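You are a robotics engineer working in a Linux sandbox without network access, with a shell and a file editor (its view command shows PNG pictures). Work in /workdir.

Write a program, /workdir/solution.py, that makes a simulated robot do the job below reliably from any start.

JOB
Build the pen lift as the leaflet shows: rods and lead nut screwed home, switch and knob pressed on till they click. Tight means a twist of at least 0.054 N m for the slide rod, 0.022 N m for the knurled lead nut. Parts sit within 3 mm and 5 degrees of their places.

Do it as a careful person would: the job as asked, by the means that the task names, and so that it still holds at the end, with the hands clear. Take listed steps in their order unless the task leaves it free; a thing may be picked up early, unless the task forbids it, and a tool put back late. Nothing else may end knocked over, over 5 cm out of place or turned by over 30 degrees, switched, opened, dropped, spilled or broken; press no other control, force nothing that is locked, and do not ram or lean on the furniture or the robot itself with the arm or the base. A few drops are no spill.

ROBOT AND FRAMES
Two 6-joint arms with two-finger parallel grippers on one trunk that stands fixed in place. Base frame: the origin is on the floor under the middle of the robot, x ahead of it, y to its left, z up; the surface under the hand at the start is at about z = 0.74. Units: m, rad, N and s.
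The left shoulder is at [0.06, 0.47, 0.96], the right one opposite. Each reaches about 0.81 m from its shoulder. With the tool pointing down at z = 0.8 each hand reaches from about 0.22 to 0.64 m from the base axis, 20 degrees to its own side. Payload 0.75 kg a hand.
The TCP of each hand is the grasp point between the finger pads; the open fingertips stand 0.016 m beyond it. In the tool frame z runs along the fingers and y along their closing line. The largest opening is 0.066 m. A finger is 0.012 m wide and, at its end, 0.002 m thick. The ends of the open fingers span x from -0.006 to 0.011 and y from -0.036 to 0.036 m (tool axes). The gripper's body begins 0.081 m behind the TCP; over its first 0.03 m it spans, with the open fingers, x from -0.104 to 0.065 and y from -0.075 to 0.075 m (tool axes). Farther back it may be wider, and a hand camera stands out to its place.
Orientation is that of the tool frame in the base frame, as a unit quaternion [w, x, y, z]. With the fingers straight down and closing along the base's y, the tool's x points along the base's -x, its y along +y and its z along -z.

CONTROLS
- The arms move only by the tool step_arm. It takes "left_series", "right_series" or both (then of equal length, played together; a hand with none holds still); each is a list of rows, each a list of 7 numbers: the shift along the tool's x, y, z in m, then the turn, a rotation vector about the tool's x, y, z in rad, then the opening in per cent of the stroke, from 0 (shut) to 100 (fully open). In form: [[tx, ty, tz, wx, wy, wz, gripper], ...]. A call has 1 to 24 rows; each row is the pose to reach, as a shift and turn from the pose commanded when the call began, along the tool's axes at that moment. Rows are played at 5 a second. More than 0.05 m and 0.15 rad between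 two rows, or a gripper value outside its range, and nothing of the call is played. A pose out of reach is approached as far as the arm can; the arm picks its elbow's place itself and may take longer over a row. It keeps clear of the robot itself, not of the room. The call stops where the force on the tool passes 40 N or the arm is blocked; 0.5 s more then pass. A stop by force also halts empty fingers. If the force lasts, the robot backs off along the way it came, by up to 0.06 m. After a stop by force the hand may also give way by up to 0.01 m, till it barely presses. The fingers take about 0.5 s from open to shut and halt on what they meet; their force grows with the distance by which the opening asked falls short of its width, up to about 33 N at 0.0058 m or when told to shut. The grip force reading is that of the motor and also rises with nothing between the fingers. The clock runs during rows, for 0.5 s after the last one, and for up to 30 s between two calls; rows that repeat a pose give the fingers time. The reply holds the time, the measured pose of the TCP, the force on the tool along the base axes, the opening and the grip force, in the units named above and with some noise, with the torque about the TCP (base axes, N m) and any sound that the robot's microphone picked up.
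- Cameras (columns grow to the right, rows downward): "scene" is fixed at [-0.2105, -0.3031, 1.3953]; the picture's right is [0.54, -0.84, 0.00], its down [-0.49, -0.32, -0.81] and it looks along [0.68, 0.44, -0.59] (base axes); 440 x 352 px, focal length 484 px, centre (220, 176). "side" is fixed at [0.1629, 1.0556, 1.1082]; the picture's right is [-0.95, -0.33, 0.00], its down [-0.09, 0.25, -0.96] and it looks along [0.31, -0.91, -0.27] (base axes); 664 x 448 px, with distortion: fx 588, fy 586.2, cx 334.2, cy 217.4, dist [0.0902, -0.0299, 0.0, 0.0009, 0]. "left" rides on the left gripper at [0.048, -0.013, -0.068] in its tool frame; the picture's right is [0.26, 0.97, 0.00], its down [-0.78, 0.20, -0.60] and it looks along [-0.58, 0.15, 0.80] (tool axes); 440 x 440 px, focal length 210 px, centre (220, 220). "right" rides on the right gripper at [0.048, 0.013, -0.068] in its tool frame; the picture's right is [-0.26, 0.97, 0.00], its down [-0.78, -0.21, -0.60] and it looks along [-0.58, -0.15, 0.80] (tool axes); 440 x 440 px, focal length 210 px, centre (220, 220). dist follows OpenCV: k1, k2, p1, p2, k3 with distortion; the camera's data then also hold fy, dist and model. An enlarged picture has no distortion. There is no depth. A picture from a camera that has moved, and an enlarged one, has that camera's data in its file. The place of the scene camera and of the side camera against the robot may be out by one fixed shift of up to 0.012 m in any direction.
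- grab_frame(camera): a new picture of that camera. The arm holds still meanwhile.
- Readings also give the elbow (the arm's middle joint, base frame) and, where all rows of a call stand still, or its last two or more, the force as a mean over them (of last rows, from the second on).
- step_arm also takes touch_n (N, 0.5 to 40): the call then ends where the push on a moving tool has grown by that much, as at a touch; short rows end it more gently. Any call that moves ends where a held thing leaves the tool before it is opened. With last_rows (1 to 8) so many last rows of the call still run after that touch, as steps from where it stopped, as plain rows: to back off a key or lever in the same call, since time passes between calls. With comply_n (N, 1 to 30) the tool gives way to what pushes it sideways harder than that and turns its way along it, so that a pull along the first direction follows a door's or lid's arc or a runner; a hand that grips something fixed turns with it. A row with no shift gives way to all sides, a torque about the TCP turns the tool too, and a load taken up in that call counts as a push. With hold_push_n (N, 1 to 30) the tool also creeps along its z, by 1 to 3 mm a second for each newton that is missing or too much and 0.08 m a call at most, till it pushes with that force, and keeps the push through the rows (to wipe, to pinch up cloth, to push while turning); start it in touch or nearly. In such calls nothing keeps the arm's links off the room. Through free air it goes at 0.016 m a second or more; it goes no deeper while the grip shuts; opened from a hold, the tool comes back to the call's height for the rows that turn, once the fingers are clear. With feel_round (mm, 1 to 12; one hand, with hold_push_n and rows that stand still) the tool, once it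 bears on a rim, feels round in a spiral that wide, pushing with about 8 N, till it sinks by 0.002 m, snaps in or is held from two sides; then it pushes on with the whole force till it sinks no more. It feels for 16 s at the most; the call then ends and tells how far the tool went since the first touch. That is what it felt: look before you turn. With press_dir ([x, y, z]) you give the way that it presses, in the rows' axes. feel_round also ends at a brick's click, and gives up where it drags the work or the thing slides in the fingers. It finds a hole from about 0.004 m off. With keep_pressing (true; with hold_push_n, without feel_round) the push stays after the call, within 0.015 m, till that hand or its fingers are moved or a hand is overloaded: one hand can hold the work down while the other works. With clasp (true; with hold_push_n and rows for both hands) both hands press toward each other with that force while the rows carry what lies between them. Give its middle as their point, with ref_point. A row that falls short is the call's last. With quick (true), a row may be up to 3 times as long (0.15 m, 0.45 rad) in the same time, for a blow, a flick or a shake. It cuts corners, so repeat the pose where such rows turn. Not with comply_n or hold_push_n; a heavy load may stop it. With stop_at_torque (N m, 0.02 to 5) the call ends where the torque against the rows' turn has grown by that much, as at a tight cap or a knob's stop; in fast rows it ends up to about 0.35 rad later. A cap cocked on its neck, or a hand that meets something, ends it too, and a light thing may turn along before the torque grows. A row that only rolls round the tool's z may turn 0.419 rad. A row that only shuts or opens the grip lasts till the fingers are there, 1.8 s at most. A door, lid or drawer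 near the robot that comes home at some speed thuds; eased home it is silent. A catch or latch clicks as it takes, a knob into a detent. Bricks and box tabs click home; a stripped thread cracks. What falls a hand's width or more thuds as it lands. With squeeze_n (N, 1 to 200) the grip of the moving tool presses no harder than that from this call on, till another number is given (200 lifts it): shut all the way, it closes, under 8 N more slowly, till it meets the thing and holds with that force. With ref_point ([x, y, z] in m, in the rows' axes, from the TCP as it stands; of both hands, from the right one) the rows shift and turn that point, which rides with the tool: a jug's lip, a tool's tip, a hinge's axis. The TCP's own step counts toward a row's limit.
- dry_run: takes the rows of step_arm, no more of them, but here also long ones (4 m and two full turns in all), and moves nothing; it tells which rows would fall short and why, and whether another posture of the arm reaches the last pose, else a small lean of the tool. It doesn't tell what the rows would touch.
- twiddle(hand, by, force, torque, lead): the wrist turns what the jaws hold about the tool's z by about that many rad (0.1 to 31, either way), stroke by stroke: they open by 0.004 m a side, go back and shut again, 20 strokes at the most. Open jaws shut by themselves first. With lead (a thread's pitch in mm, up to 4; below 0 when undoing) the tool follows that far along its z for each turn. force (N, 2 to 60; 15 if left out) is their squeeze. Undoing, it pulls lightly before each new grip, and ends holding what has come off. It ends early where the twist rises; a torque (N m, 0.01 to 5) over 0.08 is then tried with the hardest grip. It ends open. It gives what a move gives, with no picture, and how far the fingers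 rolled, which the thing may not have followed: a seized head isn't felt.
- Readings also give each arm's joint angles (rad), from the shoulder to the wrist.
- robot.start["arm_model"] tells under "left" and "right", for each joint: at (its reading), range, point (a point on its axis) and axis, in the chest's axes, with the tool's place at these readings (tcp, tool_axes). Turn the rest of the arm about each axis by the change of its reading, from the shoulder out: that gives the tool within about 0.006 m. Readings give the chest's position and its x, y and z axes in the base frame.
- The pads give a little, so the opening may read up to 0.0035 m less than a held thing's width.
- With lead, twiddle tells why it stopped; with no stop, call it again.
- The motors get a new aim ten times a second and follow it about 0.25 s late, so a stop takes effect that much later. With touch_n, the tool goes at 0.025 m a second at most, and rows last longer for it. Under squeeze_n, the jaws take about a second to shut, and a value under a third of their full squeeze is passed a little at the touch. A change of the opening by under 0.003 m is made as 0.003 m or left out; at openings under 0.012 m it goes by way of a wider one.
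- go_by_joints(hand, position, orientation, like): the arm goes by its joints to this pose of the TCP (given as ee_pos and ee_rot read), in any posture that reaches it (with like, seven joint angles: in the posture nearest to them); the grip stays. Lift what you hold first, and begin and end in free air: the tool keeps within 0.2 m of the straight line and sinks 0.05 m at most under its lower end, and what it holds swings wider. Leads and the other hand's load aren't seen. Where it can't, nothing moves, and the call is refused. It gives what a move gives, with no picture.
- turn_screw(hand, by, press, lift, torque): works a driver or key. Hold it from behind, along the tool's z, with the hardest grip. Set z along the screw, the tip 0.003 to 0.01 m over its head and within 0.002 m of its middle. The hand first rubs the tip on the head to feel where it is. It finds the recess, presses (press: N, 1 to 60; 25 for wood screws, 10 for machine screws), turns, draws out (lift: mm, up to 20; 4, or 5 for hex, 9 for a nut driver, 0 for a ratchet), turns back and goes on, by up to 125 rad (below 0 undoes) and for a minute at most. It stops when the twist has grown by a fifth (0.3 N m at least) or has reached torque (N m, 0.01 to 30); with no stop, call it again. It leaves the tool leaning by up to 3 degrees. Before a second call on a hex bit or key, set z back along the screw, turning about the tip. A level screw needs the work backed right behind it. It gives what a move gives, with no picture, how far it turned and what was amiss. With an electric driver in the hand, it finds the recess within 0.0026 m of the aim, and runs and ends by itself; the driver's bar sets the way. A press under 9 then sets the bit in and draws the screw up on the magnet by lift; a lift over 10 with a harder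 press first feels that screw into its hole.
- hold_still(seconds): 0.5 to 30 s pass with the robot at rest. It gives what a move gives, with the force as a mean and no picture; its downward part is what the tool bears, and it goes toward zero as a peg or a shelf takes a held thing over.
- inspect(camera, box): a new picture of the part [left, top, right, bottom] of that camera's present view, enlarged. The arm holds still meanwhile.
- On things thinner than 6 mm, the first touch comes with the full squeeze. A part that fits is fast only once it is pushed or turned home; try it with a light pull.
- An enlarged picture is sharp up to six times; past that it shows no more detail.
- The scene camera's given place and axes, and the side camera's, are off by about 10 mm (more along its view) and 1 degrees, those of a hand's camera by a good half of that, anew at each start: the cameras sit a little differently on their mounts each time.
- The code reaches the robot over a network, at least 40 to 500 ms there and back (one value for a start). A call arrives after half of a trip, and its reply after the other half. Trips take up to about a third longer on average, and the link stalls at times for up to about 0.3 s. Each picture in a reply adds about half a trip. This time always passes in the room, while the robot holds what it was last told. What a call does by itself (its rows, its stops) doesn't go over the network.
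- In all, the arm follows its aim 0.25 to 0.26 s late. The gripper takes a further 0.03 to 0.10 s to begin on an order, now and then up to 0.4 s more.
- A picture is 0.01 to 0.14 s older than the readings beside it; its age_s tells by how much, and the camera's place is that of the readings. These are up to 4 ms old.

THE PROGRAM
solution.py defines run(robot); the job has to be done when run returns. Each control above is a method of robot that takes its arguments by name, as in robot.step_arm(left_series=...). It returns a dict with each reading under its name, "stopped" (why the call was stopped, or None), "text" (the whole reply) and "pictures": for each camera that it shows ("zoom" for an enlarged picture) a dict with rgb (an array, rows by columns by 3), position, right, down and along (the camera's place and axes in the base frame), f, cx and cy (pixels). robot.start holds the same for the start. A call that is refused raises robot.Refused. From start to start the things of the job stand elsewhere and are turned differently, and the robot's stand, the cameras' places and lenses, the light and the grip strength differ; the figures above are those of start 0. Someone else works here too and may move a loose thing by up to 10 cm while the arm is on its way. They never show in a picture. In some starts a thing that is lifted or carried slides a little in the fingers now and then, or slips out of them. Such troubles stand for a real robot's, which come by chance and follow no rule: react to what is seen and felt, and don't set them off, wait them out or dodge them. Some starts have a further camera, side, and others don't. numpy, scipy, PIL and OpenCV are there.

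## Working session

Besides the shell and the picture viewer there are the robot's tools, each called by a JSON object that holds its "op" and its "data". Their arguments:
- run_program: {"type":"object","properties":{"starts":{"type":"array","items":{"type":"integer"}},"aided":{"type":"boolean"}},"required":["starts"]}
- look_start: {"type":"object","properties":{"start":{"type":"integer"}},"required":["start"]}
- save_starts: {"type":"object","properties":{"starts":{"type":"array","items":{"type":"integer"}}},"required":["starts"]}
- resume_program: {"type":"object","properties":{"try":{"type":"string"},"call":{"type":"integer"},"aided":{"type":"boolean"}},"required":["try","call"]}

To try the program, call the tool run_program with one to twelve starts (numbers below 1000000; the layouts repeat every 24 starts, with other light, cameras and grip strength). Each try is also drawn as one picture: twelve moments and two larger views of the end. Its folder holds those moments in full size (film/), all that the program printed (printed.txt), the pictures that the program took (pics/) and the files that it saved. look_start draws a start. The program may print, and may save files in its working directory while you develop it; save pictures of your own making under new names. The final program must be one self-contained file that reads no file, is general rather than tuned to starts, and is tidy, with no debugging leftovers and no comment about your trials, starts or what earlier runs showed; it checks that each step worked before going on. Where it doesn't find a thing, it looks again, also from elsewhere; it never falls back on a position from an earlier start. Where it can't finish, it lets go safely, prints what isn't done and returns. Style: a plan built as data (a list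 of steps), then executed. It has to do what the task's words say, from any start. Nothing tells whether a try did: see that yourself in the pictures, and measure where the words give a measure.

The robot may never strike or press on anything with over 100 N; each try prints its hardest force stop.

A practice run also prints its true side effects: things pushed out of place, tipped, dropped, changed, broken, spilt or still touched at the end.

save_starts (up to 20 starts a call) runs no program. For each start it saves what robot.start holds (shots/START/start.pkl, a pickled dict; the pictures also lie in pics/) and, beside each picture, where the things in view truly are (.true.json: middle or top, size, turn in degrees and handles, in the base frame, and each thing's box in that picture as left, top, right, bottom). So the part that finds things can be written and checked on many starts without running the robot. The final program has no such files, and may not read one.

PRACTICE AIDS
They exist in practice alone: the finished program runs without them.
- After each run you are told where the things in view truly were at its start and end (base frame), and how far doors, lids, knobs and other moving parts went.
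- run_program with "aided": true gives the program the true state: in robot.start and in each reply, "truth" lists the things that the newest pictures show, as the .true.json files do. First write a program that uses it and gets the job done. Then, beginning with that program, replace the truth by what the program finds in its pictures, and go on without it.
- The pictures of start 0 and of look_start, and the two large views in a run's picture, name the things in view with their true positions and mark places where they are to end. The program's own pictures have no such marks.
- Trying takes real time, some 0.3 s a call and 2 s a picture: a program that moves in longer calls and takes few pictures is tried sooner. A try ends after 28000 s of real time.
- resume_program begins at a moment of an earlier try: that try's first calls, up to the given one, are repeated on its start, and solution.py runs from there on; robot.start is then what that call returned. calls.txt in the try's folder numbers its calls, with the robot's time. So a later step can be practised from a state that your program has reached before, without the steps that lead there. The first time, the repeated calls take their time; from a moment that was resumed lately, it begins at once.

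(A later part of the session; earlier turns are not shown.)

```bash
cd /workdir && cmp solution.py runs/059_start237/solution.py && cmp solution.py runs/058_start224/solution.py && echo same; ls runs/059_start228/pics | grep png | sort -n | tail -4; grep -c -i -E "click|snap" runs/059_start228/calls.txt; python3 - <<'E'
import glob,cv2,os,numpy as np
ims=[]
for d in sorted(glob.glob('runs/05[89]_*')):
    P=sorted(glob.glob(d+'/pics/*.png')+glob.glob(d+'/pics/*.jpg'),key=lambda p:int(os.path.basename(p).split('_')[0]))
    im=cv2.resize(cv2.imread(P[-2]),(400,400)); cv2.putText(im,d[-3:]+' '+os.path.basename(P[-2]),(4,16),0,.5,(0,255,255)); ims.append(im)
cv2.imwrite('view/end12.png',np.vstack([np.hstack(ims[i:i+4]) for i in (0,4,8)]))
E
```

```text
same
958_zoom.png
959_zoom.png
971_zoom.png
972_zoom.png
0
```

View /workdir/view/end12.png

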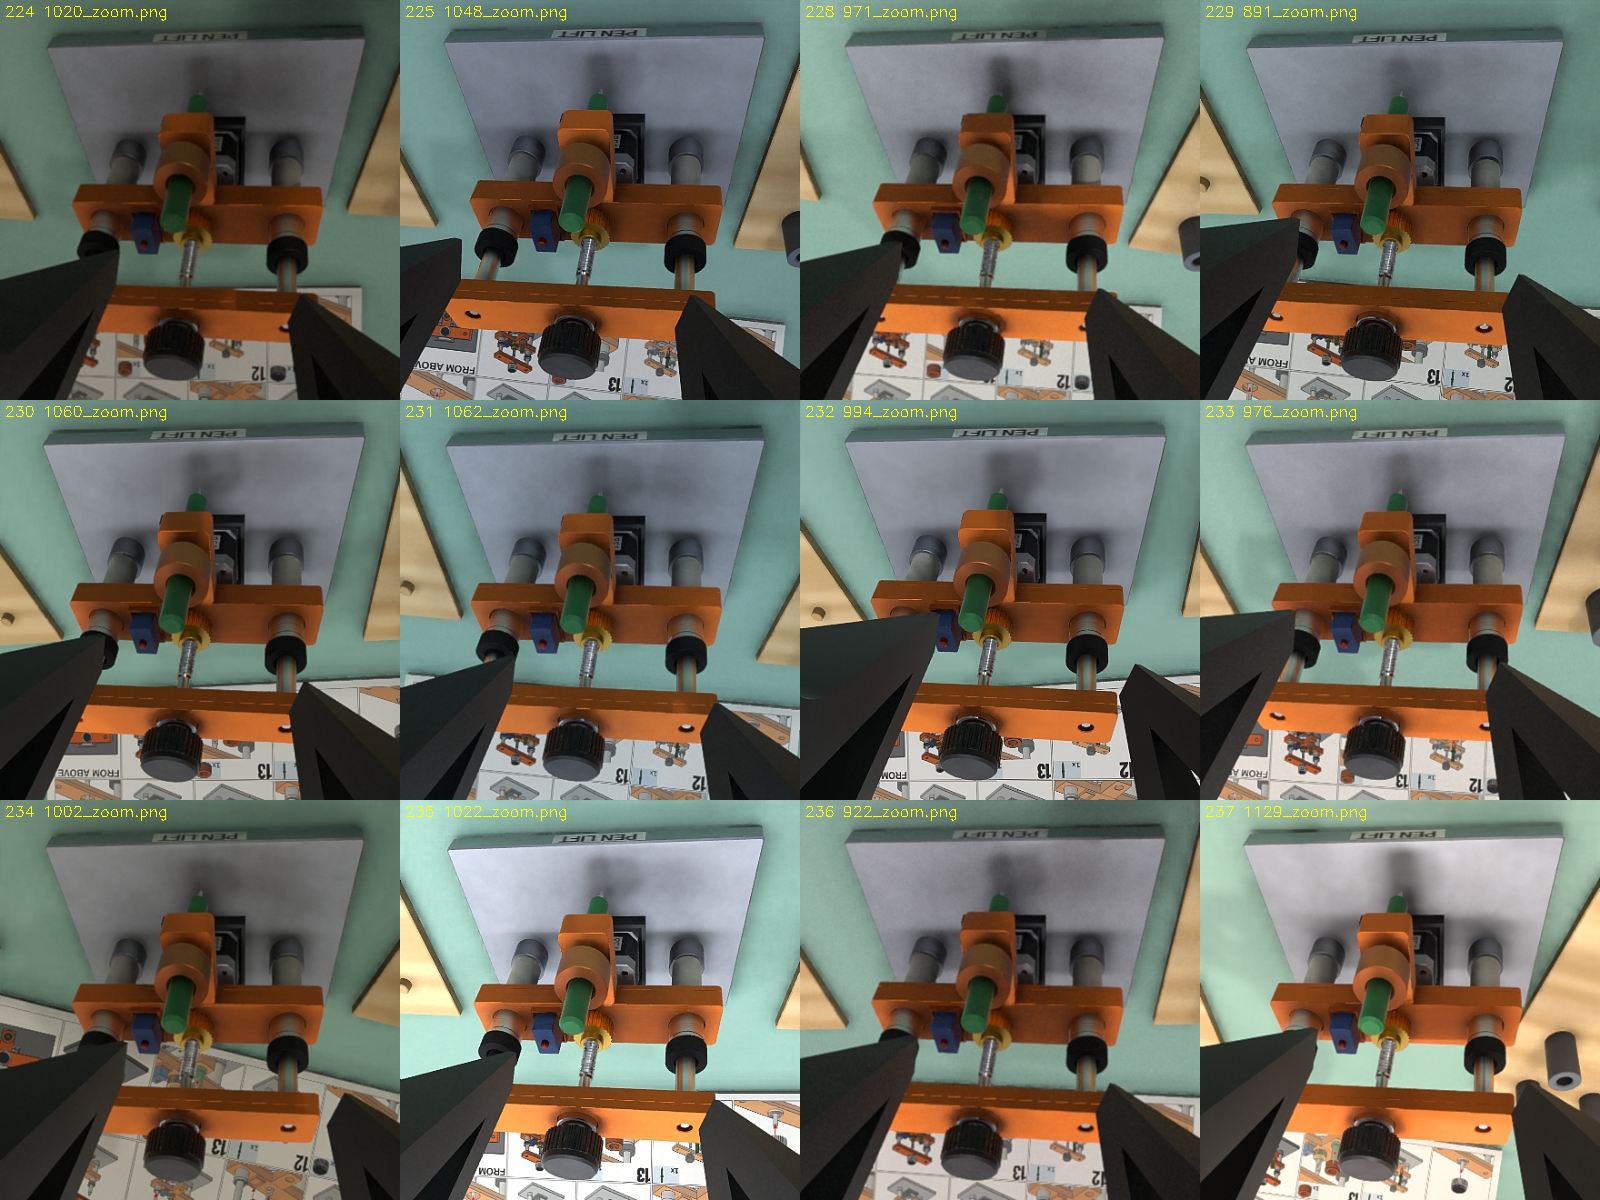

